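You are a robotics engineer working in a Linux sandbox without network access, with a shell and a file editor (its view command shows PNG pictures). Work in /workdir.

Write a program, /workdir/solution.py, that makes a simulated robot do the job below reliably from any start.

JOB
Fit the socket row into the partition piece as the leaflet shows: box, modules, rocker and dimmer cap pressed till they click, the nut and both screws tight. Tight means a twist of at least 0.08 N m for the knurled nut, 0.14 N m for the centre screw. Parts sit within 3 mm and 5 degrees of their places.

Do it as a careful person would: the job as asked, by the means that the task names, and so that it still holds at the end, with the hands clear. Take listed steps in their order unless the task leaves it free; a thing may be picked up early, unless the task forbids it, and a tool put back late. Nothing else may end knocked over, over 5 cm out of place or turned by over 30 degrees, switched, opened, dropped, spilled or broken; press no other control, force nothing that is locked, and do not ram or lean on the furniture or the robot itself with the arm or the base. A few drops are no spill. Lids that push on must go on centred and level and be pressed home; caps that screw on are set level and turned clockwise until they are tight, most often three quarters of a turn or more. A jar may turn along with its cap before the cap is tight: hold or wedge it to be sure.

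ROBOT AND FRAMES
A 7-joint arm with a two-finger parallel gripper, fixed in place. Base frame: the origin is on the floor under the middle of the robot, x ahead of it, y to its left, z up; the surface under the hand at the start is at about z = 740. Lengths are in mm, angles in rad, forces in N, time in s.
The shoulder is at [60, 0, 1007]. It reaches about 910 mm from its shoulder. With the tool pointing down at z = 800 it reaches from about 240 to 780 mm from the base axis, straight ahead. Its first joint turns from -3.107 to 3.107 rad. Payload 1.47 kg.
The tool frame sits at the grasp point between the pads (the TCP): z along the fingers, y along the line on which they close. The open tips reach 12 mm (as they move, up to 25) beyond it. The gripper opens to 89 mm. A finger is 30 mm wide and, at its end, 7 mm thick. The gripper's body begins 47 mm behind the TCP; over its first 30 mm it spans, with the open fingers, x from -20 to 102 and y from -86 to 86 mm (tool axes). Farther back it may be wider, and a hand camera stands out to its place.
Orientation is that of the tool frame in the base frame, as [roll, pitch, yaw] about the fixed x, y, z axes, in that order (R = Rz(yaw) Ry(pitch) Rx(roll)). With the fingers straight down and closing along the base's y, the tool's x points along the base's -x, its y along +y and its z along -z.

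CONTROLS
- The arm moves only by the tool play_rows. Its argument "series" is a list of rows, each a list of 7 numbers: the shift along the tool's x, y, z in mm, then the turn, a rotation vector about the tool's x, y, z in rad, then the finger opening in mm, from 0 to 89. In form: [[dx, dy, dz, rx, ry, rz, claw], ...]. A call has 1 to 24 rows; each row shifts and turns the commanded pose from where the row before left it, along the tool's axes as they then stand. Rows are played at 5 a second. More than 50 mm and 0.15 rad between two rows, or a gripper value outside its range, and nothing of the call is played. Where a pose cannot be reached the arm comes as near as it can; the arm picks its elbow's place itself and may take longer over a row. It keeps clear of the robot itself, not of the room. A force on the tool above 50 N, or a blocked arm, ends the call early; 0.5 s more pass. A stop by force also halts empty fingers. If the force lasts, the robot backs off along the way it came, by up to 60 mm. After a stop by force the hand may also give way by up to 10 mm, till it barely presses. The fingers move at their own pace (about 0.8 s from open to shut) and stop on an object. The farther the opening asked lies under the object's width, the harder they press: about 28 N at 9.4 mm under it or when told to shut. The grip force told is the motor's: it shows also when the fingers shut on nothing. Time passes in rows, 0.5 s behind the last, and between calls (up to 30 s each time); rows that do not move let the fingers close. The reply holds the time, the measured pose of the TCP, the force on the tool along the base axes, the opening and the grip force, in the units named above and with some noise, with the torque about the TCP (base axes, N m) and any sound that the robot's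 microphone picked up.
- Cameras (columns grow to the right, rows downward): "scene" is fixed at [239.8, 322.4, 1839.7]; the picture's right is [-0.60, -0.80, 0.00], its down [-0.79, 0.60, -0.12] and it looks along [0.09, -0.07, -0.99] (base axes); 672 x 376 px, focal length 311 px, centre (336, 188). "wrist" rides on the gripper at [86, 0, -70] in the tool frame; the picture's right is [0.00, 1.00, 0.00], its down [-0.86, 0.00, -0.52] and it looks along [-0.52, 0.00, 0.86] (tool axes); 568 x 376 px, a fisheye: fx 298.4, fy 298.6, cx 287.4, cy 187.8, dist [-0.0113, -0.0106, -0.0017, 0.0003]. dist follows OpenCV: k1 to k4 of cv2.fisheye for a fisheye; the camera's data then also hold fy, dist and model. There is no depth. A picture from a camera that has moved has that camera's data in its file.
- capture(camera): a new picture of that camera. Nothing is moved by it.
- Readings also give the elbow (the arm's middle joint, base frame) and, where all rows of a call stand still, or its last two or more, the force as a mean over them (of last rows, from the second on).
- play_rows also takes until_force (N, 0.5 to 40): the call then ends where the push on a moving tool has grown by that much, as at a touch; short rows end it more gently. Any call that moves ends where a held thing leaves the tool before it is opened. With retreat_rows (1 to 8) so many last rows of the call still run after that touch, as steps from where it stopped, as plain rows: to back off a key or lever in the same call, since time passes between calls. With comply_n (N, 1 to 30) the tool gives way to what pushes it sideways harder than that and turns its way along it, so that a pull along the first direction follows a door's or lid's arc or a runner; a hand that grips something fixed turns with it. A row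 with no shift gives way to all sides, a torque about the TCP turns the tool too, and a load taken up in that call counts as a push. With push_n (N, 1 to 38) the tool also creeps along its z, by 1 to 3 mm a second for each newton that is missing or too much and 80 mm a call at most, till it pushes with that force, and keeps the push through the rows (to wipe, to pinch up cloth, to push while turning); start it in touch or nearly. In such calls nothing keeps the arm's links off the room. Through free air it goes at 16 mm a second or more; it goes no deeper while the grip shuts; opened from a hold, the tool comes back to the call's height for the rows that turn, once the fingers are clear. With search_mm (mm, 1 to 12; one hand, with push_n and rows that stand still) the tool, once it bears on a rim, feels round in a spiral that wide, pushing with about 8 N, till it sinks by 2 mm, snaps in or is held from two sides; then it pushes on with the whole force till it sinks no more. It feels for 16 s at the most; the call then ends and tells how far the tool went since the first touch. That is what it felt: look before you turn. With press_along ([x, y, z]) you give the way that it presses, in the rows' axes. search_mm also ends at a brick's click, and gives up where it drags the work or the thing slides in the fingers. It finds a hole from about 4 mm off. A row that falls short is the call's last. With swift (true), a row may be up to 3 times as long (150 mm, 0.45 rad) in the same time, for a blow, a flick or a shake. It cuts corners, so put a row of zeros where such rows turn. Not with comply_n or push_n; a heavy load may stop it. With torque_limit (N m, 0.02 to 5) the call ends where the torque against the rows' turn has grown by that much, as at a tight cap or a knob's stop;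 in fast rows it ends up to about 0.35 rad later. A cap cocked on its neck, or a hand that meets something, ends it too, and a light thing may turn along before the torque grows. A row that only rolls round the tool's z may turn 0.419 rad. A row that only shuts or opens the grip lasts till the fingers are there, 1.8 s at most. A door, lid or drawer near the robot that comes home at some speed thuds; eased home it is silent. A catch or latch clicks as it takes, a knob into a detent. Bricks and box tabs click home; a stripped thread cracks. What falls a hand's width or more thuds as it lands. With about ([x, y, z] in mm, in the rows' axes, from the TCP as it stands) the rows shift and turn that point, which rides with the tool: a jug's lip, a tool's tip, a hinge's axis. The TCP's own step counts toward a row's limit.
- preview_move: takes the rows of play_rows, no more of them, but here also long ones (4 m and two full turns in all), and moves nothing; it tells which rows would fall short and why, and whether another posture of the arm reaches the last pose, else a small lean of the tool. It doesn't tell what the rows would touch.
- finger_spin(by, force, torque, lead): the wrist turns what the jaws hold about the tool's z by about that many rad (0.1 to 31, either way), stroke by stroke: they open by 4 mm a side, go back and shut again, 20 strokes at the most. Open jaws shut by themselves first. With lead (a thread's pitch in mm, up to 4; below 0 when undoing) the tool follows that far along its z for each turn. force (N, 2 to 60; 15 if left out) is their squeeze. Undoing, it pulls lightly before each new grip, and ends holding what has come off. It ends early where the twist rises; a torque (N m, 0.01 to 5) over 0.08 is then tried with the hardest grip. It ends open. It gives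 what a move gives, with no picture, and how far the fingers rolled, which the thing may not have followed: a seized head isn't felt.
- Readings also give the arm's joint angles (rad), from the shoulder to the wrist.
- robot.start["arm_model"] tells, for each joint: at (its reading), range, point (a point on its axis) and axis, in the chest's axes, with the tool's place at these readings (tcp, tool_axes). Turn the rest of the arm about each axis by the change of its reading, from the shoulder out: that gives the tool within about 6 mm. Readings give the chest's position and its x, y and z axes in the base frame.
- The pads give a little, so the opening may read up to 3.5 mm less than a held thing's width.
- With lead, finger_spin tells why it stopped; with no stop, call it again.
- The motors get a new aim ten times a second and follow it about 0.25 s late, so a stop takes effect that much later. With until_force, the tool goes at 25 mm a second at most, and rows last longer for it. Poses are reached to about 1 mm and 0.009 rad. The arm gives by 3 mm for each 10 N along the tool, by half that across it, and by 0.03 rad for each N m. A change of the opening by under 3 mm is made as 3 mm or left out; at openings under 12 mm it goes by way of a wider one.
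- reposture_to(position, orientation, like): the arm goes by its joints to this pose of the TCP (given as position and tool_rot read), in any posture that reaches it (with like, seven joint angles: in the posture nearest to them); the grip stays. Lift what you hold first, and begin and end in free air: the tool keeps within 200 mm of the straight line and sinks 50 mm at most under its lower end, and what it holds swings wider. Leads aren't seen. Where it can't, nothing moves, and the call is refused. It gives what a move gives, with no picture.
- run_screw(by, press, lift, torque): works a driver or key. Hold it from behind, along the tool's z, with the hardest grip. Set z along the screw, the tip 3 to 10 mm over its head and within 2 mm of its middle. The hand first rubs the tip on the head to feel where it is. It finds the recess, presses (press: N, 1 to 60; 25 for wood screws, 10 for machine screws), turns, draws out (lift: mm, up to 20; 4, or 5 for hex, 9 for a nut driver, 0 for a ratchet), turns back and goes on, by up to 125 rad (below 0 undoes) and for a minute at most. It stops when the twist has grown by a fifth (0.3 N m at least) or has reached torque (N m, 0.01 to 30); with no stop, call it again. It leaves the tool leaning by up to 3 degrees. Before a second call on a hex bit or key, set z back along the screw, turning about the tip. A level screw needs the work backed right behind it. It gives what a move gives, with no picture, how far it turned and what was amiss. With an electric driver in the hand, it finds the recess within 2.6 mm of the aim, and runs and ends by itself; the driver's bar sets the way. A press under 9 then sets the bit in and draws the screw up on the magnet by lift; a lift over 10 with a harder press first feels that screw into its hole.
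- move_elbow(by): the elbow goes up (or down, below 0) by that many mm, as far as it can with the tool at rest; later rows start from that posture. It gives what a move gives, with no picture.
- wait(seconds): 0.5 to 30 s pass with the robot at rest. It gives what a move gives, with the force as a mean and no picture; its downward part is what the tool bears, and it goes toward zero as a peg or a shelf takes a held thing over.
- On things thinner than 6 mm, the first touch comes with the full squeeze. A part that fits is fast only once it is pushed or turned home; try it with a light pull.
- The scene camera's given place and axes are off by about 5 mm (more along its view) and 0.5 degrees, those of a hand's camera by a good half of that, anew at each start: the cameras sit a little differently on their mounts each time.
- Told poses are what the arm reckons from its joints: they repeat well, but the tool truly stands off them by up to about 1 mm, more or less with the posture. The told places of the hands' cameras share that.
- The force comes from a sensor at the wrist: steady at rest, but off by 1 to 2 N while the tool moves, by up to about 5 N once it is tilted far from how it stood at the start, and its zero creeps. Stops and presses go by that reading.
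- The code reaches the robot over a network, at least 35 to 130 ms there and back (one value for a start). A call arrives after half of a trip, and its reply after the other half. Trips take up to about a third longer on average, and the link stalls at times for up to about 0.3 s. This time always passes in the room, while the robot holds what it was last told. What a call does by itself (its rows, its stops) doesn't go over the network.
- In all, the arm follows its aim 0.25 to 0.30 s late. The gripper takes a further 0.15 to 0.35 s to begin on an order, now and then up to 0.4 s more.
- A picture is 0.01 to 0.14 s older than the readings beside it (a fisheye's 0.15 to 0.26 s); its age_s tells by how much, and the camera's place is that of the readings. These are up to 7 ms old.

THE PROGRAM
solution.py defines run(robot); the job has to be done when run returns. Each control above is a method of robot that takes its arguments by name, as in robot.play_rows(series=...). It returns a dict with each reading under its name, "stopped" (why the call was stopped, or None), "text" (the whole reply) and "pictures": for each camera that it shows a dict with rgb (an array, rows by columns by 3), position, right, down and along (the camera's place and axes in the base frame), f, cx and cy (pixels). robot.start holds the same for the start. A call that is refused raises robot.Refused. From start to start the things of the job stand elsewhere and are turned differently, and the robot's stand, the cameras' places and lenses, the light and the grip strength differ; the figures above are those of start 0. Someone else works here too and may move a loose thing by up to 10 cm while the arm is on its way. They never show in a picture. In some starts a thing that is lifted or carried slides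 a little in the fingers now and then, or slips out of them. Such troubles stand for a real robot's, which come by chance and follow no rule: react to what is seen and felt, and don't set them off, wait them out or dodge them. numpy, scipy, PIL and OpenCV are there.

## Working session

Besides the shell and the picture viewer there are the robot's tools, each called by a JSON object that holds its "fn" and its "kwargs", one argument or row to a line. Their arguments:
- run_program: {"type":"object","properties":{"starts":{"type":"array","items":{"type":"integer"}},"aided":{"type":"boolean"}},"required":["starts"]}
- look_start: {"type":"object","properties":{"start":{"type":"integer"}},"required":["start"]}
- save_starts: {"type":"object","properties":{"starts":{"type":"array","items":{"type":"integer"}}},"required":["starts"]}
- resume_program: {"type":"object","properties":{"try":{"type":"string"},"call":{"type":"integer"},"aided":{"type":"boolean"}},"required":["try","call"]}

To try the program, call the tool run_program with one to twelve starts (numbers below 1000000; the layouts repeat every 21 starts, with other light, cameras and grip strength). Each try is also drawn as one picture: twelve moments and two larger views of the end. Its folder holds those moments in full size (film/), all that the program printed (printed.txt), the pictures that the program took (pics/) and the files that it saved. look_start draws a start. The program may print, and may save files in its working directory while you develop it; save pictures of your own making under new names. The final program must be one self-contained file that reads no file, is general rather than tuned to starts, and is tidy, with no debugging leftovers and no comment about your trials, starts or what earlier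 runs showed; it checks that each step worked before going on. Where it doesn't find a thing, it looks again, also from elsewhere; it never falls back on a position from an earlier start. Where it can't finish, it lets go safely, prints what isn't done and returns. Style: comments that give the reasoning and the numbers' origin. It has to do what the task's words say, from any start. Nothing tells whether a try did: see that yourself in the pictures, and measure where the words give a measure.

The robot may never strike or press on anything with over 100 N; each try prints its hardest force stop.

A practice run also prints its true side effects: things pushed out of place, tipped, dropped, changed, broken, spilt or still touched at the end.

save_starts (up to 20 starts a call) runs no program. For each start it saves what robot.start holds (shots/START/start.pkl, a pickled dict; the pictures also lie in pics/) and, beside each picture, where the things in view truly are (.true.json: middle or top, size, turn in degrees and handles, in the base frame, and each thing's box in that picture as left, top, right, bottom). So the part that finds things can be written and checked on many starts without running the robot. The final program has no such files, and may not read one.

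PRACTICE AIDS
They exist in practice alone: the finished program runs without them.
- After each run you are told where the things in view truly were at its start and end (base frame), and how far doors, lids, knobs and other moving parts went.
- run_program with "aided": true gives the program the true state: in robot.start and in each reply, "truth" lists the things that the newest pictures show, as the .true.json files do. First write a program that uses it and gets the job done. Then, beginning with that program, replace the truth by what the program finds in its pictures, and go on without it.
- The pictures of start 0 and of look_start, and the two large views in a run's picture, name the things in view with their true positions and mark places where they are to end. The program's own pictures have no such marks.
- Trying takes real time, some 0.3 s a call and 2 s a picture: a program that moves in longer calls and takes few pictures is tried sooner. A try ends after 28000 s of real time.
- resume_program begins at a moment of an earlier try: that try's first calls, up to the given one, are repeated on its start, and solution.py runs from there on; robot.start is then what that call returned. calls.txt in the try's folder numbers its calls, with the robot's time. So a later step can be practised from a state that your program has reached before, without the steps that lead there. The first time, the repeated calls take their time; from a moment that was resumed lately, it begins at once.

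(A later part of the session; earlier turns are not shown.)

```bash
cd /workdir; cat src/a_arm.py src/b_shapes.py
```

```text
import heapq
from contextlib import suppress
from itertools import product

import cv2
import numpy as np
from scipy.fft import fft2, ifft2
from scipy.optimize import minimize
from scipy.spatial.transform import Rotation

UP = np.array([0., 0., 1.])
DEG = np.pi / 180


class Trouble(Exception):
    """A step did not work; whoever catches it tries again or gives up."""


# ---------------------------------------------------------------- poses (4 x 4 matrices, mm)

def pose(p=(0, 0, 0), turn=(0, 0, 0)):
    T = np.eye(4)
    T[:3, :3] = cv2.Rodrigues(np.asarray(turn, float))[0]
    T[:3, 3] = p
    return T


def flat(x, y, z, yaw=0.):
    return pose((x, y, z), (0, 0, yaw))


def inv(T):
    out = np.eye(4)
    out[:3, :3] = T[:3, :3].T
    out[:3, 3] = -T[:3, :3].T @ T[:3, 3]
    return out


def apply(T, points):
    return np.asarray(points, float) @ T[:3, :3].T + T[:3, 3]


def turn_of(T):
    return Rotation.from_matrix(T[:3, :3]).as_rotvec()


def yaw_of(T):
    return np.arctan2(T[1, 0], T[0, 0])


def lean_of(T):
    """Angle between a pose's z and the vertical, up or down."""
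    return np.arccos(min(1., abs(T[2, 2])))


def raised(T, dz):
    return pose((0, 0, dz)) @ T


def wrap(angle, period=2 * np.pi):
    return (angle + period / 2) % period - period / 2


def norm(v):
    return float(np.linalg.norm(v))


def between(A, B, share):
    T = A @ pose(turn=turn_of(inv(A) @ B) * share)
    T[:3, 3] = A[:3, 3] + (B[:3, 3] - A[:3, 3]) * share
    return T


# A level pose times DOWN is the tool pointing down, its camera on the pose's +x side.
DOWN = pose(turn=(np.pi, 0, 0))


def tip(opening):
    """How far the fingertips reach beyond the TCP: they swing on links of 55 mm, which
    stand straight at an opening of 19 mm (measured by touching the bench)."""
    return 25.3 - 55 + np.sqrt(55 ** 2 - (opening / 2 - 9.5) ** 2)


# ---------------------------------------------------------------- the arm

SPRING = 1.85     # N for each mm that the commanded pose lies under a tool that bears on something


class Chain:
    """The arm's kinematics, from the model that the robot tells at the start."""

    def __init__(self, start):
        model = start["arm_model"]
        chest = np.eye(4)
        chest[:3, :3] = np.array(start["chest axes"]).T
        chest[:3, 3] = start["chest position"]
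        self.at, self.range = np.array(model["at"]), np.array(model["range"])
        self.points = apply(chest, model["point"])
        self.axes = np.array(model["axis"]) @ chest[:3, :3].T
        self.axes /= np.linalg.norm(self.axes, axis=1)[:, None]
        self.tool = chest @ pose(model["tcp"], Rotation.from_matrix(np.array(model["tool_axes"]).T).as_rotvec())
        self.shoulder = self.points[0]

    def forward(self, q):
        """The tool's pose, and a point on each joint's axis and that axis."""
        R, t, points, axes = np.eye(3), np.zeros(3), [], []
        for point, axis, angle in zip(self.points, self.axes, q - self.at):
            points.append(R @ point + t)
            axes.append(R @ axis)
            R = R @ cv2.Rodrigues(axis * angle)[0]
            t = points[-1] - R @ point
        T = np.eye(4)
        T[:3, :3], T[:3, 3] = R, t
        return T @ self.tool, np.array(points), np.array(axes)

    def polar(self, T):
        x, y = T[:2, 3] - self.shoulder[:2]
        return np.hypot(x, y), np.arctan2(y, x)

    def solve(self, T, near=None):
        """Joints for a pose with the elbow on top (third joint at 0), or None. Margins are
        kept to the joints' ends and to the stretched arm, where it would follow badly, and the
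        elbow is kept from swinging far back, where the camera's mast stands."""
        bearing = self.polar(T)[1]
        heading = np.arctan2(T[0, 1], -T[1, 1])
        q = np.array([bearing, 0.3, 0, 1.6, 0, 1.2, wrap(bearing - heading)] if near is None else near, float)
        q[2] = 0
        free = [0, 1, 3, 4, 5, 6]
        for _ in range(30):
            now, points, axes = self.forward(q)
            error = np.r_[(T[:3, 3] - now[:3, 3]) / 300, now[:3, :3] @ turn_of(inv(now) @ T)]
            if np.abs(error).max() < 1e-3:
                q[6] = wrap(q[6])
                inside = np.all((q > self.range[:, 0] + 0.12) & (q < self.range[:, 1] - 0.12))
                return q if inside and q[3] > 0.72 and q[1] > -0.75 else None
            J = np.c_[np.cross(axes, now[:3, 3] - points) / 300, axes].T[:, free]
            step = J.T @ np.linalg.solve(J @ J.T + 1e-3 * np.eye(6), error)
            q[free] += step * min(1, 0.5 / np.abs(step).max())
        return None


class Arm:
    """Turns poses into rows. Rows count from the commanded pose, so that one is tracked."""

    def __init__(self, robot):
        self.robot, self.chain = robot, Chain(robot.start)
        self.reply, self.heard, self.slipped = robot.start, "", False
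        self.aim, self.opening = self.pose, 89.

    @property
    def pose(self):
        return pose(self.reply["position"], Rotation.from_euler("xyz", self.reply["tool_rot"]).as_rotvec())

    @property
    def joints(self):
        return np.array(self.reply["joint angles"])

    @property
    def width(self):
        return self.reply["width"]

    @property
    def force(self):
        return np.array(self.reply["contact_force"])

    def call(self, control, **arguments):
        try:
            self.reply = getattr(self.robot, control)(**arguments)
        except self.robot.Refused as refusal:
            raise Trouble(f"{control} was refused: {refusal}")
        self.heard += self.reply["text"]
        trace(self, control, arguments)
        if "left the tool" in (self.reply["stopped"] or ""):
            self.slipped = True
            raise Trouble("a thing slipped out of the fingers")
        return self.reply["stopped"]

    def resync(self):
        """After a stop the commanded pose is where the tool got to. Its turn is kept unless
        that changed, since the readings' turn is coarser than the tracked one."""
        turned = norm(turn_of(inv(self.aim) @ self.pose)) > 0.03
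        self.aim = self.pose if turned else pose(self.reply["position"], turn_of(self.aim))

    def play(self, poses, still=0, **options):
        """Go through the poses, then stand for some rows. Gives the reason of a stop, if any."""
        poses = list(poses)
        poses += [poses[-1] if poses else self.aim] * still
        for first in range(0, len(poses), 24):
            rows = []
            for T in poses[first:first + 24]:
                step = inv(self.aim) @ T
                rows.append([float(v) for v in (*step[:3, 3], *turn_of(step), self.opening)])
                self.aim = T
            stopped = self.call("play_rows", series=rows, **options)
            if "out of reach" in self.reply["text"]:
                self.resync()
                raise Trouble("the arm fell short of a pose")
            if stopped or (norm(self.force) < 3 and norm(self.aim[:3, 3] - self.reply["position"]) > 2.5):
                self.resync()
            if stopped:
                return stopped
        return None

    def line(self, T, step=40., still=0, **options):
        move = inv(self.aim) @ T
        count = int(max(1, np.ceil(norm(move[:3, 3]) / step), np.ceil(norm(turn_of(move)) / 0.13)))
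        return self.play([between(self.aim, T, (i + 1) / count) for i in range(count)], still, **options)

    def lift(self, by, step=40., **options):
        return self.line(raised(self.aim, by), step, **options)

    def shift(self, by, step=40., **options):
        return self.line(pose(by) @ self.aim, step, **options)

    def press(self, most, until=None, rest=0.):
        """Push straight down with up to most N, in steps, till a word is heard. The arm is a
        spring of 1.85 N/mm that would push the tool outward by half as much, so the aim is
        drawn inward and follows the sideways force. Gives whether the word came."""
        bearing = self.chain.polar(self.aim)[1]
        inward = -0.13 * np.array([np.cos(bearing), np.sin(bearing)])
        self.heard = ""
        for _ in range(12):
            push = self.force[2] - rest
            if push > most - 1.5 or (until and until in self.heard):
                break
            depth = min(5, (most - push) / 2)
            if self.shift((*(inward * depth * (push > 3) + 0.12 * self.force[:2]), -depth), step=3, still=1):
                break
        self.deepest = self.pose
        self.relax(rest)
        return bool(until) and until in self.heard

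    def push(self, force, rows, rest, **options):
        """Let the robot itself keep up a downward push. It does not tell how deep it leaves the
        commanded pose, so that is reckoned from the load."""
        self.play([], still=rows, push_n=force, press_along=[float(v) for v in -self.aim[2, :3]], **options)
        self.aim = pose(self.pose[:3, 3] - (self.force[2] - rest) / SPRING * UP, turn_of(self.aim))

    def relax(self, rest=0.):
        """Take the aim back to where the tool stands, so that it bears on nothing."""
        for _ in range(3):
            if abs(self.force[2] - rest) < 3 and norm(self.force[:2]) < 3:
                break
            self.shift(np.array(self.reply["position"]) - self.aim[:3, 3] + 0.1 * (self.force - rest * UP), step=8, still=1)

    def grip(self, opening):
        self.opening = float(np.clip(opening, 0, 89))
        return self.play([], still=3)

    def swing(self, T, joints):
        """Go to a pose by the joints, which also brings the elbow back on top."""
        self.call("reposture_to", position=[float(v) for v in T[:3, 3]], like=[float(v) for v in joints],
                  orientation=[float(v) for v in Rotation.from_matrix(T[:3, :3]).as_euler("xyz")])
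        self.aim = T
        if self.reply["stopped"]:
            self.resync()
            raise Trouble("the arm was stopped on its way")


# ---------------------------------------------------------------- shapes
# Sizes were measured in close pictures. A part's frame has its origin under its middle and
# its x along the row. An edge sample is: point, tangent, and the depth of the face under the
# edge, given below 0 where the edge is rounded and shows only as an outline.

def stroke(a, b, count, drop=0.):
    a, b = np.array(a, float), np.array(b, float)
    share = 0.06 + 0.88 * (np.arange(count)[:, None] + 0.5) / count
    return np.c_[a + (b - a) * share, np.tile((b - a) / norm(b - a), (count, 1)), np.full(count, drop)]


def rectangle(length, width, z, x=0., y=0., drop=0., pitch=3.):
    corners = [(x + i * length / 2, y + j * width / 2, z) for i, j in ((-1, -1), (1, -1), (1, 1), (-1, 1))]
    return np.vstack([stroke(corners[i], corners[(i + 1) % 4], max(2, int((length, width)[i % 2] / pitch)), drop)
                      for i in range(4)])


def circle(diameter, z, x=0., y=0., drop=0.):
    a = np.linspace(0, 2 * np.pi, max(10, int(diameter * 1.3)), endpoint=False)
    return np.c_[x + diameter / 2 * np.cos(a), y + diameter / 2 * np.sin(a), 0 * a + z,
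                 -np.sin(a), np.cos(a), 0 * a, 0 * a + drop]


def hole(edges):
    """Outlines run with the material on their left, so a hole's runs the other way round."""
    return edges * (1, 1, 1, -1, -1, -1, 1)


def apply_edges(T, edges):
    return np.c_[apply(T, edges[:, :3]), edges[:, 3:6] @ T[:3, :3].T, edges[:, 6]]


def block(length, width, low, high, x=0., y=0.):
    """A solid is the matrix that takes the cube from -1 to 1 to it, so poses move it."""
    return pose((x, y, (low + high) / 2)) @ np.diag([length / 2, width / 2, (high - low) / 2, 1])


def beam(a, b, half):
    """A solid round the line from a to b."""
    solid = pose((a + b) / 2, Rotation.align_vectors([b - a], [UP])[0].as_rotvec())
    return solid @ np.diag([half, half, norm(b - a) / 2 + half / 2, 1])


def clearance(A, B, enough=40.):
    """The least gap between two sets of solids, by separating axes; below 0 they overlap."""
    apart = A[:, None, :3, 3] - B[None, :, :3, 3]
    size = [np.linalg.norm(S[:, :3, :3], axis=(1, 2)) for S in (A, B)]
    i, j = np.nonzero(np.linalg.norm(apart, axis=2) < size[0][:, None] + size[1] + enough)
    if not len(i):
        return enough
    a, b = A[i, :3, :3].swapaxes(1, 2), B[j, :3, :3].swapaxes(1, 2)
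    axes = np.concatenate([a, b, np.cross(a[:, :, None], b[:, None]).reshape(-1, 9, 3)], 1)
    lengths = np.linalg.norm(axes, axis=2)
    gaps = np.abs((axes * apart[i, j, None]).sum(2)) - np.abs(axes @ np.concatenate([a, b], 1).swapaxes(1, 2)).sum(2)
    return min(enough, np.where(lengths > 1e-3, gaps / (lengths + 1e-9), -1e3).max(1).min())


def lowest(solids):
    return (solids[:, 2, 3] - np.abs(solids[:, 2, :3]).sum(1)).min()


def hidden(eye, points, solids, grow=0.):
    """Which points have a solid between them and the eye."""
    if not len(solids):
        return np.zeros(len(points), bool)
    half = np.linalg.norm(solids[:, :3, :3], axis=1)[:, None]
    axes = solids[:, :3, :3] / half
    start = (eye - solids[:, None, :3, 3]) @ axes
    ray = (points - eye) @ axes + 1e-9
    a, b = (-half - grow - start) / ray, (half + grow - start) / ray
    enter, leave = np.minimum(a, b).max(2), np.maximum(a, b).min(2)
    return ((enter < leave) & (leave > 0) & (enter < 1)).any(0)


def spots(xs, ys, z):
    return np.array([(x, y, z) for x in xs for y in ys], float)


class Shape:
    """tone is the colour at the points of face, as tone() gives it. marks are dark points that
    tell a square part from itself turned by a quarter. slack is how many pixels an edge may be
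    off: more on a bevel, which shows now one border, now the other."""

    def __init__(self, edges, solids, tone, face, marks=None, slack=0.8, turn=(0, 180)):
        self.edges, self.solids, self.tone, self.face = np.vstack(edges), np.array(solids), np.array(tone), face
        self.marks, self.slack, self.turn = marks, slack, turn
        self.height = (self.solids[:, 2, 3] + np.abs(self.solids[:, 2, :3]).sum(1)).max()


PITCH = 71.                                  # from one place of the row to the next
PLACES = (np.arange(4) - 1.5) * PITCH
BOARD = 62.5                                 # the partition's top over the bench
SLOT = (282., 68.2)                          # its opening
PLATE, BLOCK_TOP, BLOCK = 28., 38., 46.      # a module's plate, and the block that stands on it
BUSH = 10.                                   # the threaded bush on the dimmer module
RIM = 45.                                    # the box's rim over its bottom
FRAME_TOP, LEDGE = 12., 7.                   # the frame's face, and the ledge that bears the covers
COVER, COVER_FLOOR = 55., 9.                 # a cover's side, and the floor that bears its screw
LEANING = pose(turn=(57 * DEG, 0, 0))        # the leaflet's slope
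BIT, DRIVER = 6., 225.6                      # the driver's tip and top over the bench when it is in its block
HEAD, SHANK, SCREW = 9., 10.5, 15.           # a screw: width of the head, length under it and in all
# A screw's frame is that of one lying on head and tip, with the head over the origin and the
# tip toward -x. This is where its tip then is, with z up its axis.
SCREW_TIP = pose((0, 0, 4.8), (0, 76.5 * DEG, 0)) @ pose((0, 0, -12.5))
WHITE, RED = (-0.12, 0.27, 0.39), (0.87, 0.2, -0.7)


def module(tone, *edges, extra=()):
    return Shape([rectangle(70, 70, PLATE), rectangle(BLOCK, BLOCK, PLATE), rectangle(42, 42, BLOCK_TOP, drop=-10),
                  rectangle(5, 5, PLATE, y=30), rectangle(5, 5, PLATE, y=-30), *edges],
                 [block(70, 70, PLATE - 1.5, PLATE), block(BLOCK, BLOCK, 0, PLATE + 6), block(42, 42, PLATE, BLOCK_TOP), *extra],
                 tone, spots((-15, 15), (-15, 15), BLOCK_TOP), spots((-1, 1), (-31, -29, 29, 31), PLATE))


def corners(z, out=19):
    return spots((-out, out), (-out, out), z)


SHAPES = {
    "partition": Shape(
        [rectangle(340, 150, BOARD, drop=12, pitch=6), hole(rectangle(*SLOT, BOARD, drop=12, pitch=6))]
        + [circle(7.3, BOARD, x, y) for x in (-150, 0, 150) for y in (-60, 60)],
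        [block(340, 41, BOARD - 12.5, BOARD, y=s * 54.6) for s in (-1, 1)]
        + [block(29, 150, BOARD - 12.5, BOARD, x=s * 155.5) for s in (-1, 1)]
        + [block(340, 34, 0, BOARD - 12.5, y=s * 57) for s in (-1, 1)],
        (-0.34, 0.19, 0.24), spots((-100, -50, 50, 100), (-55, 55), BOARD)),
    # The leaflet leans back from its front edge, which is its origin; the slab stands for its prop too.
    "leaflet": Shape(
        [apply_edges(LEANING, stroke(a, b, count)) for a, b, count in
         (((-210, 0, 0), (210, 0, 0), 30), ((210, 0, 0), (210, 30, 0), 15), ((-210, 30, 0), (-210, 0, 0), 15))],
        [LEANING @ block(420, 316, -60, 0, y=158), block(420, 90, 0, 160, y=150)],
        (-0.08, 0.2, 0), apply(LEANING, spots(range(-190, 191, 20), (8, 30, 60), 0)), slack=1.5, turn=(-35, 35)),
    # The driver as it stands in its block: the cross on its top and the black pads on two sides.
    "driver": Shape(
        [rectangle(12, 2.7, DRIVER, pitch=1.5), rectangle(2.7, 12, DRIVER, pitch=1.5)]
        + [apply_edges(pose((0, s * 21.5, 163.7), (np.pi / 2, 0, 0)), rectangle(25.9, 64, 0, pitch=2)) for s in (-1, 1)],
        [block(42, 42, 120, DRIVER), block(26, 26, 92, 120), block(6, 6, BIT, 92)], RED, corners(DRIVER, 11)),
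    # The block is as brown as the bench, so it is told by the driver that stands in it.
    "tool block": Shape(
        [rectangle(70, 105, 70), rectangle(12, 2.7, DRIVER, pitch=1), rectangle(2.7, 12, DRIVER, pitch=1)],
        [block(70, 105, 0, 70)], RED, corners(DRIVER, 11), slack=1.5),
    "box": Shape(
        [rectangle(286.6, 73.2, RIM, pitch=4), rectangle(276.4, 62.8, RIM, pitch=4)]
        + [circle(20, 3, x) for x in PLACES],
        [block(286, 5, 0, RIM, y=s * 34) for s in (-1, 1)] + [block(5, 73, 0, RIM, x=s * 140.7) for s in (-1, 1)]
        + [block(280, 66, 0, 2)] + [block(2, 64, 0, RIM - 3, x=x) for x in (-PITCH, 0, PITCH)]
        + [block(7, 7, 0, RIM + 1, x, s * 30) for x in PLACES for s in (-1, 1)],
        (0.77, -0.5, -0.87), spots(np.r_[PLACES - 18, PLACES + 18], (-12, 12), 3)),
    "frame": Shape(
        [rectangle(292.4, 79.4, FRAME_TOP, drop=-12, pitch=4)] + [rectangle(47, 47, LEDGE, x, pitch=4) for x in PLACES]
        + [hole(rectangle(56, 56, FRAME_TOP, x, drop=5, pitch=4)) for x in PLACES],
        [block(294, 12.5, 0, FRAME_TOP, y=s * 34.25) for s in (-1, 1)]
        + [block(15, 81, 0, FRAME_TOP, x=x) for x in (-PITCH, 0, PITCH)]
        + [block(12.5, 81, 0, FRAME_TOP, x=s * 140.75) for s in (-1, 1)]
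        + [block(280, 5, 0, LEDGE, y=s * 26) for s in (-1, 1)] + [block(24, 56, 0, LEDGE, x=x) for x in (-PITCH, 0, PITCH)]
        + [block(5, 56, 0, LEDGE, x=s * 132.5) for s in (-1, 1)],
        WHITE, spots((-PITCH, 0, PITCH), (-20, 0, 20), FRAME_TOP)),
    "dimmer module": module((-0.8, -0.3, -0.1), extra=[block(BUSH, BUSH, BLOCK_TOP, 48), block(6, 6, 48, 60)]),
    "data module": module((-0.6, 0.9, -0.55), rectangle(5, 5, BLOCK_TOP), rectangle(12, 12, BLOCK_TOP, 14),
                          rectangle(12, 12, BLOCK_TOP, -14)),
    "power module": module((-0.11, 0.27, -0.8), rectangle(5, 5, BLOCK_TOP), circle(6, BLOCK_TOP, 9.5),
                           circle(6, BLOCK_TOP, -9.5)),
    "switch module": module((-0.13, 0.28, -0.08), rectangle(14, 24, BLOCK_TOP)),
    "socket cover": Shape(
        [rectangle(COVER, COVER, 15, drop=15), hole(circle(38.1, 15, drop=6)), circle(5.3, COVER_FLOOR),
         circle(5, COVER_FLOOR, 9.5), circle(5, COVER_FLOOR, -9.5)],
        [block(COVER, COVER, 0, COVER_FLOOR)] + [block(COVER, 8, 0, 15, y=s * 23.5) for s in (-1, 1)]
        + [block(8, COVER, 0, 15, x=s * 23.5) for s in (-1, 1)],
        RED, corners(15, 21), spots((-10, -9, 9, 10), (-0.5, 0.5), COVER_FLOOR)),
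    "data cover": Shape(
        [rectangle(16.8, 53.8, 14, s * 18.3, drop=5) for s in (-1, 1)]
        + [rectangle(12, 12, 14, s * 18, pitch=2) for s in (-1, 1)] + [circle(5.3, COVER_FLOOR)],
        [block(COVER, COVER, 0, COVER_FLOOR)] + [block(17.5, COVER, 0, 14, s * 18.75) for s in (-1, 1)],
        (-0.24, 0.43, 0.13), corners(14), spots((-20, -16, 16, 20), (-2, 2), 14)),
    "dimmer cover": Shape([rectangle(COVER, COVER, 9, drop=9), circle(10.6, 9)], [block(COVER, COVER, 0, 9)],
                          WHITE, corners(9), turn=(0, 90)),
    "rocker": Shape([rectangle(54, 54, 13.2, drop=13)], [block(54, 54, 0, 13.2)], (-0.13, 0.29, 0.1), corners(13.2),
                    spots((-21, -16, -11, 11, 16, 21), np.arange(-2, 2.1, 0.5), 13.2), slack=2.),
    # The cap is black but for the disc on its top; of its outline only the foot is sharp.
    "cap": Shape([circle(25.8, 22), circle(35.7, 20.5, drop=-20), circle(36.4, 0)],
                 [flat(0, 0, 0, a * DEG) @ block(35, 9.4, 0, 20.5) for a in range(0, 180, 30)] + [block(18, 18, 0, 22)],
                 (-0.03, 0.1, -0.7), circle(31, 22)[:, :3], slack=1.2, turn=(0, 0)),
    "nut": Shape([circle(21, 9, drop=9), circle(12, 9)], [block(21, 21, 0, 9)], (0.05, -0.3, -0.1), circle(16.5, 9)[:, :3], turn=(0, 0)),
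    # A hand screwdriver and a wooden strip with two holes are only in the way.
    "hand driver": Shape([rectangle(62, 32, 22, x=-57), rectangle(90, 5.4, 15, x=50, pitch=5)],
                         [block(106, 34, 0, 22, x=-53), block(100, 6, 0, 15, x=50)],
                         (-0.08, 0.23, -0.7), spots((-75, -60, -45), (-4, 4), 28), slack=2.5, turn=(0, 360)),
    "strip": Shape([rectangle(22, 90, 14), circle(5.4, 14, y=22.5), circle(5.4, 14, y=-22.5)], [block(22, 90, 0, 14)],
                   (0.07, -0.13, 0.05), spots((-4, 4), (-34, 0, 34), 14), slack=1.5),
    "screw": Shape([circle(HEAD, 0)], [SCREW_TIP @ block(4.5, 4.5, 0, SHANK), SCREW_TIP @ block(HEAD, HEAD, SHANK, SCREW)],
                   None, None),
}


def fingers(opening):
    """The fingers in the tool's frame. Their outline was felt against an edge: 7 mm thick at
    the tip, 14 up to 40 mm from it, then widening to the knuckle."""
    end = tip(opening)
    steps = (7, 0, 10), (14, 10, 40), (19, 40, 46), (26, 46, 52), (34, 52, 56), (43, 56, 75)
    return np.array([block(30, thick, end - far, end - near, y=side * (opening + thick) / 2)
                     for side in (-1, 1) for thick, near, far in steps])


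def hand_body(opening):
    """As the scene camera shows them: the fingers' links, the tapering body, the wrist's last
    link, the camera and its stalk, and a small box on the back."""
    return np.array([block(30, opening + 90, -85, -47), block(46, 98, -75, -47), block(58, 98, -105, -75),
                     block(76, 98, -150, -105), block(90, 100, -250, -150), block(36, 26, -102, -62, x=89),
                     block(44, 10, -128, -90, x=56), block(26, 38, -120, -78, x=-43)])


def hand(opening):
    return np.concatenate([fingers(opening), hand_body(opening)])
```

```bash
cd /workdir; cat src/c_vision.py src/d_screw.py src/d_survey.py
```

```text
# ---------------------------------------------------------------- pictures

class View:
    """A picture and its camera. mount is the error of the told camera pose, in its own axes."""

    def __init__(self, picture, tool=None, opening=0.):
        self.data, self.tool, self.opening = picture, tool, opening
        self.rgb = cv2.GaussianBlur(picture["rgb"].astype(np.float32), (0, 0), 0.6)
        axes = np.array([picture["right"], picture["down"], picture["along"]]).T
        self.told = self.camera = pose(picture["position"], Rotation.from_matrix(axes).as_rotvec())
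        self.fingers = [] if tool is None else tool @ fingers(opening)

    def mounted(self, mount):
        self.camera = self.told @ mount
        return self

    @property
    def eye(self):
        return self.camera[:3, 3]

    def project(self, points):
        data = self.data
        x, y, z = np.moveaxis((points - self.eye) @ self.camera[:3, :3], -1, 0)
        if "dist" in data:
            radius = np.hypot(x, y) + 1e-9
            angle = np.arctan2(radius, z)
            scale = angle * np.polyval([*data["dist"][::-1], 1], angle ** 2) / radius
        else:
            scale = 1 / np.maximum(z, 1e-3)
        return np.stack([data["f"] * scale * x + data["cx"], data.get("fy", data["f"]) * scale * y + data["cy"]], -1)

    def ground(self, pixels, height):
        """The points at that height which these pixels show."""
        data = self.data
        xy = (np.asarray(pixels, float) - (data["cx"], data["cy"])) / (data["f"], data.get("fy", data["f"]))
        radius = np.linalg.norm(xy, axis=-1, keepdims=True) + 1e-9
        angle = radius if "dist" in data else np.arctan(radius)
        for _ in range(5 * ("dist" in data)):
            angle = radius / np.polyval([*data["dist"][::-1], 1], angle ** 2)
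        ray = np.concatenate([xy / radius * np.sin(angle), np.cos(angle)], -1) @ self.camera[:3, :3].T
        return self.eye + ray * (height - self.eye[2]) / np.minimum(ray[..., 2:], -1e-3)

    def inside(self, pixels):
        """Within the picture, and within the fisheye's round field, which ends at 315 px."""
        height, width = self.rgb.shape[:2]
        u, v = pixels[..., 0], pixels[..., 1]
        good = (u > 4) & (u < width - 5) & (v > 4) & (v < height - 5)
        if "dist" in self.data:
            good &= (np.hypot(u - self.data["cx"], v - self.data["cy"]) < 305) & (v < height - 16)
        return good

    def sample(self, pixels, image=None):
        pixels = pixels.astype(np.float32)
        return cv2.remap(self.rgb if image is None else image, pixels[..., 0], pixels[..., 1], cv2.INTER_CUBIC).clip(0)

    def clear(self, solids):
        """A mask of the pixels that show neither the fingers nor these solids."""
        mask = self.inside(np.moveaxis(np.indices(self.rgb.shape[:2])[::-1], 0, -1)).astype(np.float32)
        for solid in (*self.fingers, *solids):
            # A fisheye bends long edges, so long solids are drawn piece by piece.
            counts = np.ceil(np.linalg.norm(solid[:3, :3], axis=0) / 25).astype(int)
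            lattice = np.stack(np.meshgrid(*(np.linspace(-1, 1, n + 1) for n in counts), indexing="ij"), -1)
            pixels = np.clip(self.project(apply(solid, lattice)), -2000, 2000).astype(np.int32)
            for i, j, k in np.ndindex(*counts):
                cv2.fillConvexPoly(mask, cv2.convexHull(pixels[i:i + 2, j:j + 2, k:k + 2].reshape(-1, 2)), 0)
        return cv2.erode(mask, np.ones((3, 3)))

    def meter(self, partition):
        """Take the bench's colour, which is most of what lies round the partition."""
        points = apply(partition, np.mgrid[-380:400:10, -200:200:10, 0:1].reshape(3, -1).T)
        colours = self.sample(self.project(points)[None])[0, self.sees(points, partition @ SHAPES["partition"].solids)]
        self.wood = np.median(colours, 0) if len(colours) else np.ones(3)
        for _ in range(3 * (len(colours) > 20)):
            off = np.linalg.norm(tone(colours, self.wood) * (1, 1, 0.3), axis=1)
            self.wood = np.median(colours[off <= np.median(off)], 0)
        return self

    def sees(self, points, blockers=()):
        return (self.inside(self.project(points)) & ~hidden(self.eye, points, self.fingers, 1.5)
                & ~hidden(self.eye, points, blockers, 0.5))

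    def edges(self, shape, T, reach, blockers):
        """Look for the shape's edges within reach pixels of where pose T puts them. Gives the
        samples that should show, the edge's pixel and normal at each, and which were found."""
        points = apply(T, shape.edges[:, :3])
        pixels = self.project(points)
        along = self.project(points + shape.edges[:, 3:6] @ T[:3, :3].T) - pixels
        along /= np.linalg.norm(along, axis=1)[:, None] + 1e-9
        normal = along[:, ::-1] * [-1, 1]
        shown = self.sees(points, blockers) & ~hidden(self.eye, points, T @ shape.solids, -0.4)
        # A side face seen almost edge-on puts a second edge right next to the one sought.
        drop = shape.edges[:, 6]
        side = ((self.project(points - np.abs(drop[:, None]) * T[:3, 2]) - pixels) * normal).sum(1)
        shown &= np.where(drop < 0, side < -2, (side < 0.4) | (side > 3.5))
        if not shown.any():
            return shown, pixels[shown], normal[shown], shown[shown]
        pixels, along, normal = pixels[shown], along[shown], normal[shown]
        offsets = np.arange(-reach - 0.75, reach + 0.76, 0.25)
        line = pixels[:, None] + offsets[:, None] * normal[:, None]
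        profile = sum(self.sample(line + k * along[:, None]) for k in (-1, 0, 1)) / 3
        slope = np.linalg.norm(profile[:, 4:] - profile[:, :-4], axis=2)
        before, here, after, offsets = slope[:, :-2], slope[:, 1:-1], slope[:, 2:], offsets[3:-3]
        # Of the peaks the nearest fairly strong one is taken, so strength counts by its root.
        merit = ((here >= before) & (here > after)) * np.sqrt(here) * np.exp(-0.5 * (offsets / reach) ** 2)
        best = np.arange(len(pixels)), merit.argmax(1)
        a, b, c = before[best], here[best], after[best]
        offset = offsets[best[1]] + 0.125 * np.clip((a - c) / np.minimum(a - 2 * b + c, -1e-6), -1, 1)
        return shown, pixels + offset[:, None] * normal, normal, (merit[best] > 0) & (b > 4)


def settle(residuals, x, spread, pixel):
    """Robust least squares: residuals in pixels, x drawn toward 0 as far as spread says."""
    for _ in range(4):
        r = residuals(x)
        J = np.stack([(residuals(x + step) - r) / 1e-3 for step in np.diag(spread * 1e-3)], 1)
        # Neighbouring samples share their errors, so four of them count as one.
        weight = 0.25 / (pixel ** 2 + r ** 2)
        x = x - spread * np.linalg.solve(J.T @ (J * weight[:, None]) + np.eye(len(x)), J.T @ (weight * r) + x / spread)
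    return x


# How far a pose may be from its guess: x, y, z in mm and turns about them in rad.
LYING = np.array([15, 15, 0.7, 0.002, 0.002, 0.3])
LOOSE = np.array([4, 4, 4, 0.08, 0.08, 0.08])
# Between the pads, in the tool's frame: as it was gripped, and after it has slid.
GRIPPED = np.array([1.5, 1.5, 0.4, 0.003, 0.005, 0.008])
SLID = np.array([2, 1, 3, 0.005, 0.05, 0.008])
MOUNT = np.array([2.5, 2.5, 5, 0.005, 0.005, 0.005])


class Fit:
    """The pose that lays a shape's edges on those of the pictures. With mount (the guess and
    its spread) the camera's mount is fitted along with it. share is the part of the edges that
    should show and were found within a pixel."""

    def __init__(self, shape, guess, views, spread=LYING, reach=6., blockers=(), mount=None, about=None):
        about = guess @ pose((0, 0, shape.height)) if about is None else about

        def place(x):
            if mount:
                self.mount = mount[0] @ pose(x[6:9], x[9:])
                for view in views:
                    view.mounted(self.mount)
            return about @ pose(x[:3], x[3:6]) @ inv(about) @ guess

        def residuals(x):
            points = apply(place(x), shape.edges[:, :3])
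            return np.concatenate([((view.project(points[shown][found]) - pixels[found]) * normal[found]).sum(1)
                                   for view, (shown, pixels, normal, found) in zip(views, seen)])

        spread = np.r_[spread, mount[1] if mount else []]
        if shape.turn == (0, 0) and spread[5] > 0.1:
            spread[5] = 1e-4        # a round part shows no turn
        x = np.zeros(len(spread))
        for reach in (reach, max(2., reach * 0.7), max(2., reach * 0.45), 2., 1.5):
            seen = [view.edges(shape, place(x), reach, blockers) for view in views]
            x = settle(residuals, x, spread, reach / 5)
        r = np.abs(residuals(x))
        self.pose, self.count = place(x), sum(shown.sum() for shown, *_ in seen)
        self.share = (r < shape.slack).sum() / max(self.count, 1)
        self.miss = np.median(r) if len(r) else 9.
        trace_fit(self, shape, views, seen)

    def good(self, share=0.6):
        return self.count >= 20 and self.share >= share


def brassness(rgb):
    """Brass gives back far less blue than the wood does, in light and shade alike."""
    return np.log((rgb[..., 0] + rgb[..., 1] + 12) / (2 * rgb[..., 2] + 12))


class ScrewFit:
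    """A screw is too small and shiny for edges, so its outline is laid over its colour."""

    PARTS = [apply(SCREW_TIP, np.vstack([circle(width, z)[:, :3] for width, z in rings]))
             for rings in (((3.2, 0), (4.5, 0.8), (4.5, SHANK)), ((HEAD, SHANK), (HEAD, 14), (6.3, SCREW)))]

    def __init__(self, guess, view):
        self.view, self.pose, self.share = view, guess, 0.
        middle = apply(guess, (-4, 0, 3))
        if not view.sees(middle[None])[0]:
            return
        self.scale = view.data["f"] / norm(middle - view.eye)
        self.half = int(14 * self.scale) + 3
        self.centre = np.round(view.project(middle))
        window = brassness(cv2.getRectSubPix(view.rgb, (2 * self.half + 1,) * 2, tuple(self.centre)))
        window = np.maximum(window - np.median(window), 0)
        self.contrast = np.sort(window.ravel())[-int(35 * self.scale ** 2):].mean()
        self.seen = np.clip(window / (0.6 * self.contrast + 1e-3), 0, 1)
        # The search starts on the colour's centre of mass, in every heading.
        weight = self.seen ** 3 + 1e-9
        pixel = np.array([(weight * index).sum() for index in np.indices(weight.shape)[::-1]]) / weight.sum()
        middle = view.ground(self.centre + pixel - self.half, middle[2])

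        def place(x):
            return flat(middle[0] + x[0], middle[1] + x[1], guess[2, 3], x[2] / 8) @ pose((3, 0, 0))

        def mismatch(x):
            return -self.overlap(place(x))

        starts = [np.array([0, 0, 8 * yaw * DEG]) for yaw in range(0, 360, 15)]
        start = min(starts, key=mismatch)
        found = [minimize(mismatch, x, method="Nelder-Mead",
                          options=dict(initial_simplex=np.vstack([x, x + np.eye(3)]), xatol=0.03, fatol=1e-3))
                 for x in (start, start + (0, 0, 8 * np.pi))]
        best = min(found, key=lambda result: result.fun)
        self.pose, self.share = place(best.x), -best.fun
        say('   screw fit', self.pose[:3, 3], yaw_of(self.pose) / DEG, [round(-r.fun, 3) for r in found], self.contrast)

    def overlap(self, T):
        size = 2 * self.half + 1
        canvas = np.zeros((4 * size, 4 * size), np.uint8)
        for part in self.PARTS:
            corners = (self.view.project(apply(T, part)) - self.centre + self.half + 0.375) * 64
            cv2.fillConvexPoly(canvas, cv2.convexHull(corners.astype(np.int32)), 255, shift=4)
        drawn = cv2.GaussianBlur(cv2.resize(canvas, (size, size), interpolation=cv2.INTER_AREA) / 255, (0, 0), 0.8)
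        return 2 * (drawn * self.seen).sum() / ((drawn ** 2).sum() + (self.seen ** 2).sum() + 1e-6)

    def good(self):
        return self.share > 0.75 and self.contrast > 0.2


# ---------------------------------------------------------------- finding things

def tone(rgb, wood):
    """A colour against the bench's: log of red / green, of blue / green, and of green. That
    takes out the camera's colour cast and exposure."""
    red, green, blue = np.moveaxis(np.log((rgb + 10) / (wood + 10)), -1, 0)
    return np.stack([red - green, blue - green, green], -1)


class Survey:
    """Pictures from above, laid over each other on a grid round a level pose. An edge falls on
    the same cell in all of them only when the grid is set at its height."""

    def __init__(self, views, frame, half, cell=1.5):
        self.views, self.frame, self.cell = views, frame, cell
        x, y = (np.arange(-size, size, cell) for size in half)
        self.corner, self.grid = np.array([x[0], y[0]]), np.stack([*np.meshgrid(x, y), np.zeros((len(y), len(x)))], -1)
        self.cover(())

    def cover(self, solids):
        """Leave out of the pictures what is known already."""
        self.clear, self.spectra = [view.clear(solids) for view in self.views], {}

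    def place(self, row, column, yaw=0.):
        return self.frame @ flat(*(self.corner + self.cell * np.array([column, row])), 0, yaw)

    def layers(self, height):
        """Each picture on the grid, with a weight that falls off with distance and slant."""
        points = apply(self.frame, self.grid + height * UP)
        for view, clear in zip(self.views, self.clear):
            pixels = view.project(points)
            steep = (view.eye[2] - points[..., 2]) / np.linalg.norm(points - view.eye, axis=-1)
            yield view, view.sample(pixels), (view.sample(pixels, clear) > 0.9) * np.maximum(steep - 0.5, 0) ** 2

    def spectrum(self, height):
        """Edges as complex numbers with twice their angle, so that dark-light and light-dark
        count alike. They saturate from a step of 5 grey levels a cell, above the wood's grain."""
        if height not in self.spectra:
            total, weights = 0, 0.01
            for _, image, weight in self.layers(height):
                slope = cv2.Sobel(image, -1, 1, 0, scale=1 / 8) + 1j * cv2.Sobel(image, -1, 0, 1, scale=1 / 8)
                edge = (slope ** 2).mean(2)
                total, weights = total + weight * edge / (np.abs(edge) + 25), weights + weight
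            self.spectra[height] = fft2((total / weights).astype(np.complex64))
        return self.spectra[height]

    def matches(self, shape, rest=np.eye(4), count=8):
        """The poses where the most of a shape's edges are met, as it rests so on the grid."""
        edges = apply_edges(rest, shape.edges)
        edges = edges[~hidden(np.array([0, 0, 5e3]), edges[:, :3], rest @ shape.solids, -0.4)]
        # Each height costs a layer, so a slanting shape is sampled at its six fullest ones.
        heights = np.round(edges[:, 2] / 3) * 3
        levels, counts = np.unique(heights, return_counts=True)
        taken = np.isin(heights, levels[np.argsort(-counts, kind="stable")[:6]])
        edges, heights = edges[taken], heights[taken]
        radius = np.linalg.norm(edges[:, :2], axis=1).max()
        size = self.grid.shape[:2]
        best, best_yaw = np.full(size, -1.), np.zeros(size)
        for yaw in np.arange(shape.turn[0] * DEG, shape.turn[1] * DEG + 1e-3, 2 * self.cell / radius):
            turned = apply_edges(flat(0, 0, 0, yaw), edges)
            columns, rows = np.round(turned[:, :2] / self.cell).astype(int).T
            across = -np.exp(2j * np.arctan2(turned[:, 4], turned[:, 3])) / len(edges)
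            met = 0
            for height in np.unique(heights):
                pattern, here = np.zeros(size, np.complex64), heights == height
                np.add.at(pattern, (rows[here] % size[0], columns[here] % size[1]), across[here])
                met = met + self.spectrum(height) * fft2(pattern).conj()
            score = ifft2(met).real
            best, best_yaw = np.maximum(best, score), np.where(score > best, yaw, best_yaw)
        for _ in range(count):
            row, column = np.unravel_index(best.argmax(), size)
            yield best[row, column], self.place(row, column, best_yaw[row, column]) @ rest
            cv2.circle(best, (int(column), int(row)), int(12 / self.cell), -1, -1)

    def tone_at(self, points):
        """The colour at some points; the median over the pictures sets glare aside."""
        tones = []
        for view, clear in zip(self.views, self.clear):
            pixels = view.project(points)[None]
            shown = view.sample(pixels, clear)[0] > 0.9
            if shown.mean() > 0.6 and norm((points.mean(0) - view.eye)[:2]) < 1.1 * (view.eye[2] - points[0, 2]):
                tones.append(np.median(tone(view.sample(pixels)[0, shown], view.wood), 0))
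        return np.median(tones, 0) if tones else np.full(3, 9.)

    def find(self, name, blockers=(), least=0.1):
        """Where a thing lies, or None. Edges propose places and the colour picks among them;
        glare and shade change the brightness most, and strong colours more than pale ones."""
        shape, found = SHAPES[name], []
        for score, T in self.matches(shape):
            off = norm((self.tone_at(apply(T, shape.face)) - shape.tone) * (1, 1, 0.25)) / (0.3 + norm(shape.tone[:2]))
            found.append((score - off, score, off, T))
        merit, score, off, T = max(found, key=lambda candidate: candidate[0])
        near = sorted(self.views, key=lambda view: norm((view.eye - T[:3, 3]) * (1, 1, 0.5)))[:4]
        fit = Fit(shape, T, near, LYING, 4 * shape.slack + 1, blockers)
        say('find', name, 'merit %.2f score %.2f off %.2f' % (merit, score, off), 'share %.2f' % fit.share, fit.count, 'next %.2f' % sorted(c[0] for c in found)[-2], self.tone_at(apply(T, shape.face)))
        return squared(shape, fit.pose, near, blockers) if merit > least and fit.good(0.45) else None

    def brass_spots(self, height=3):
        """Places of brassy spots as small as a screw, the plainest first."""
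        total, weights = 0, 1e-4
        for view, image, weight in self.layers(height):
            total, weights = total + weight * (brassness(image) - brassness(view.wood)), weights + weight
        spot = cv2.GaussianBlur((total / weights).astype(np.float32), (0, 0), 2 / self.cell)
        spot -= cv2.morphologyEx(spot, cv2.MORPH_OPEN, np.ones((int(16 / self.cell),) * 2))
        while spot.max() > 0.15:
            row, column = np.unravel_index(spot.argmax(), spot.shape)
            say('brass spot', spot.max(), self.corner + self.cell * np.array([column, row]))
            yield self.place(row, column)
            cv2.circle(spot, (int(column), int(row)), int(12 / self.cell), 0, -1)


def squared(shape, T, views, blockers):
    """Of a pose and the same turned by a quarter, the one with the darker marks."""
    if shape.marks is None:
        return T
    poses, darker = (T, T @ flat(0, 0, 0, np.pi / 2)), 0
    for view in views:
        points = [apply(P, shape.marks) for P in poses]
        shown = [view.sees(p, blockers) & ~hidden(view.eye, p, T @ shape.solids, -0.4) for p in points]
        if min(s.mean() for s in shown) > 0.4:
            a, b = (np.log(view.sample(view.project(p[s])[None])[0].mean(1) + 10) for p, s in zip(points, shown))
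            # A thin line is met by only a few of the points.
            darker += (np.percentile(b, 12) - np.percentile(a, 12)) / norm(view.eye - T[:3, 3]) ** 2
    say('   squared', darker * 1e5)
    return poses[int(darker < 0)]
```

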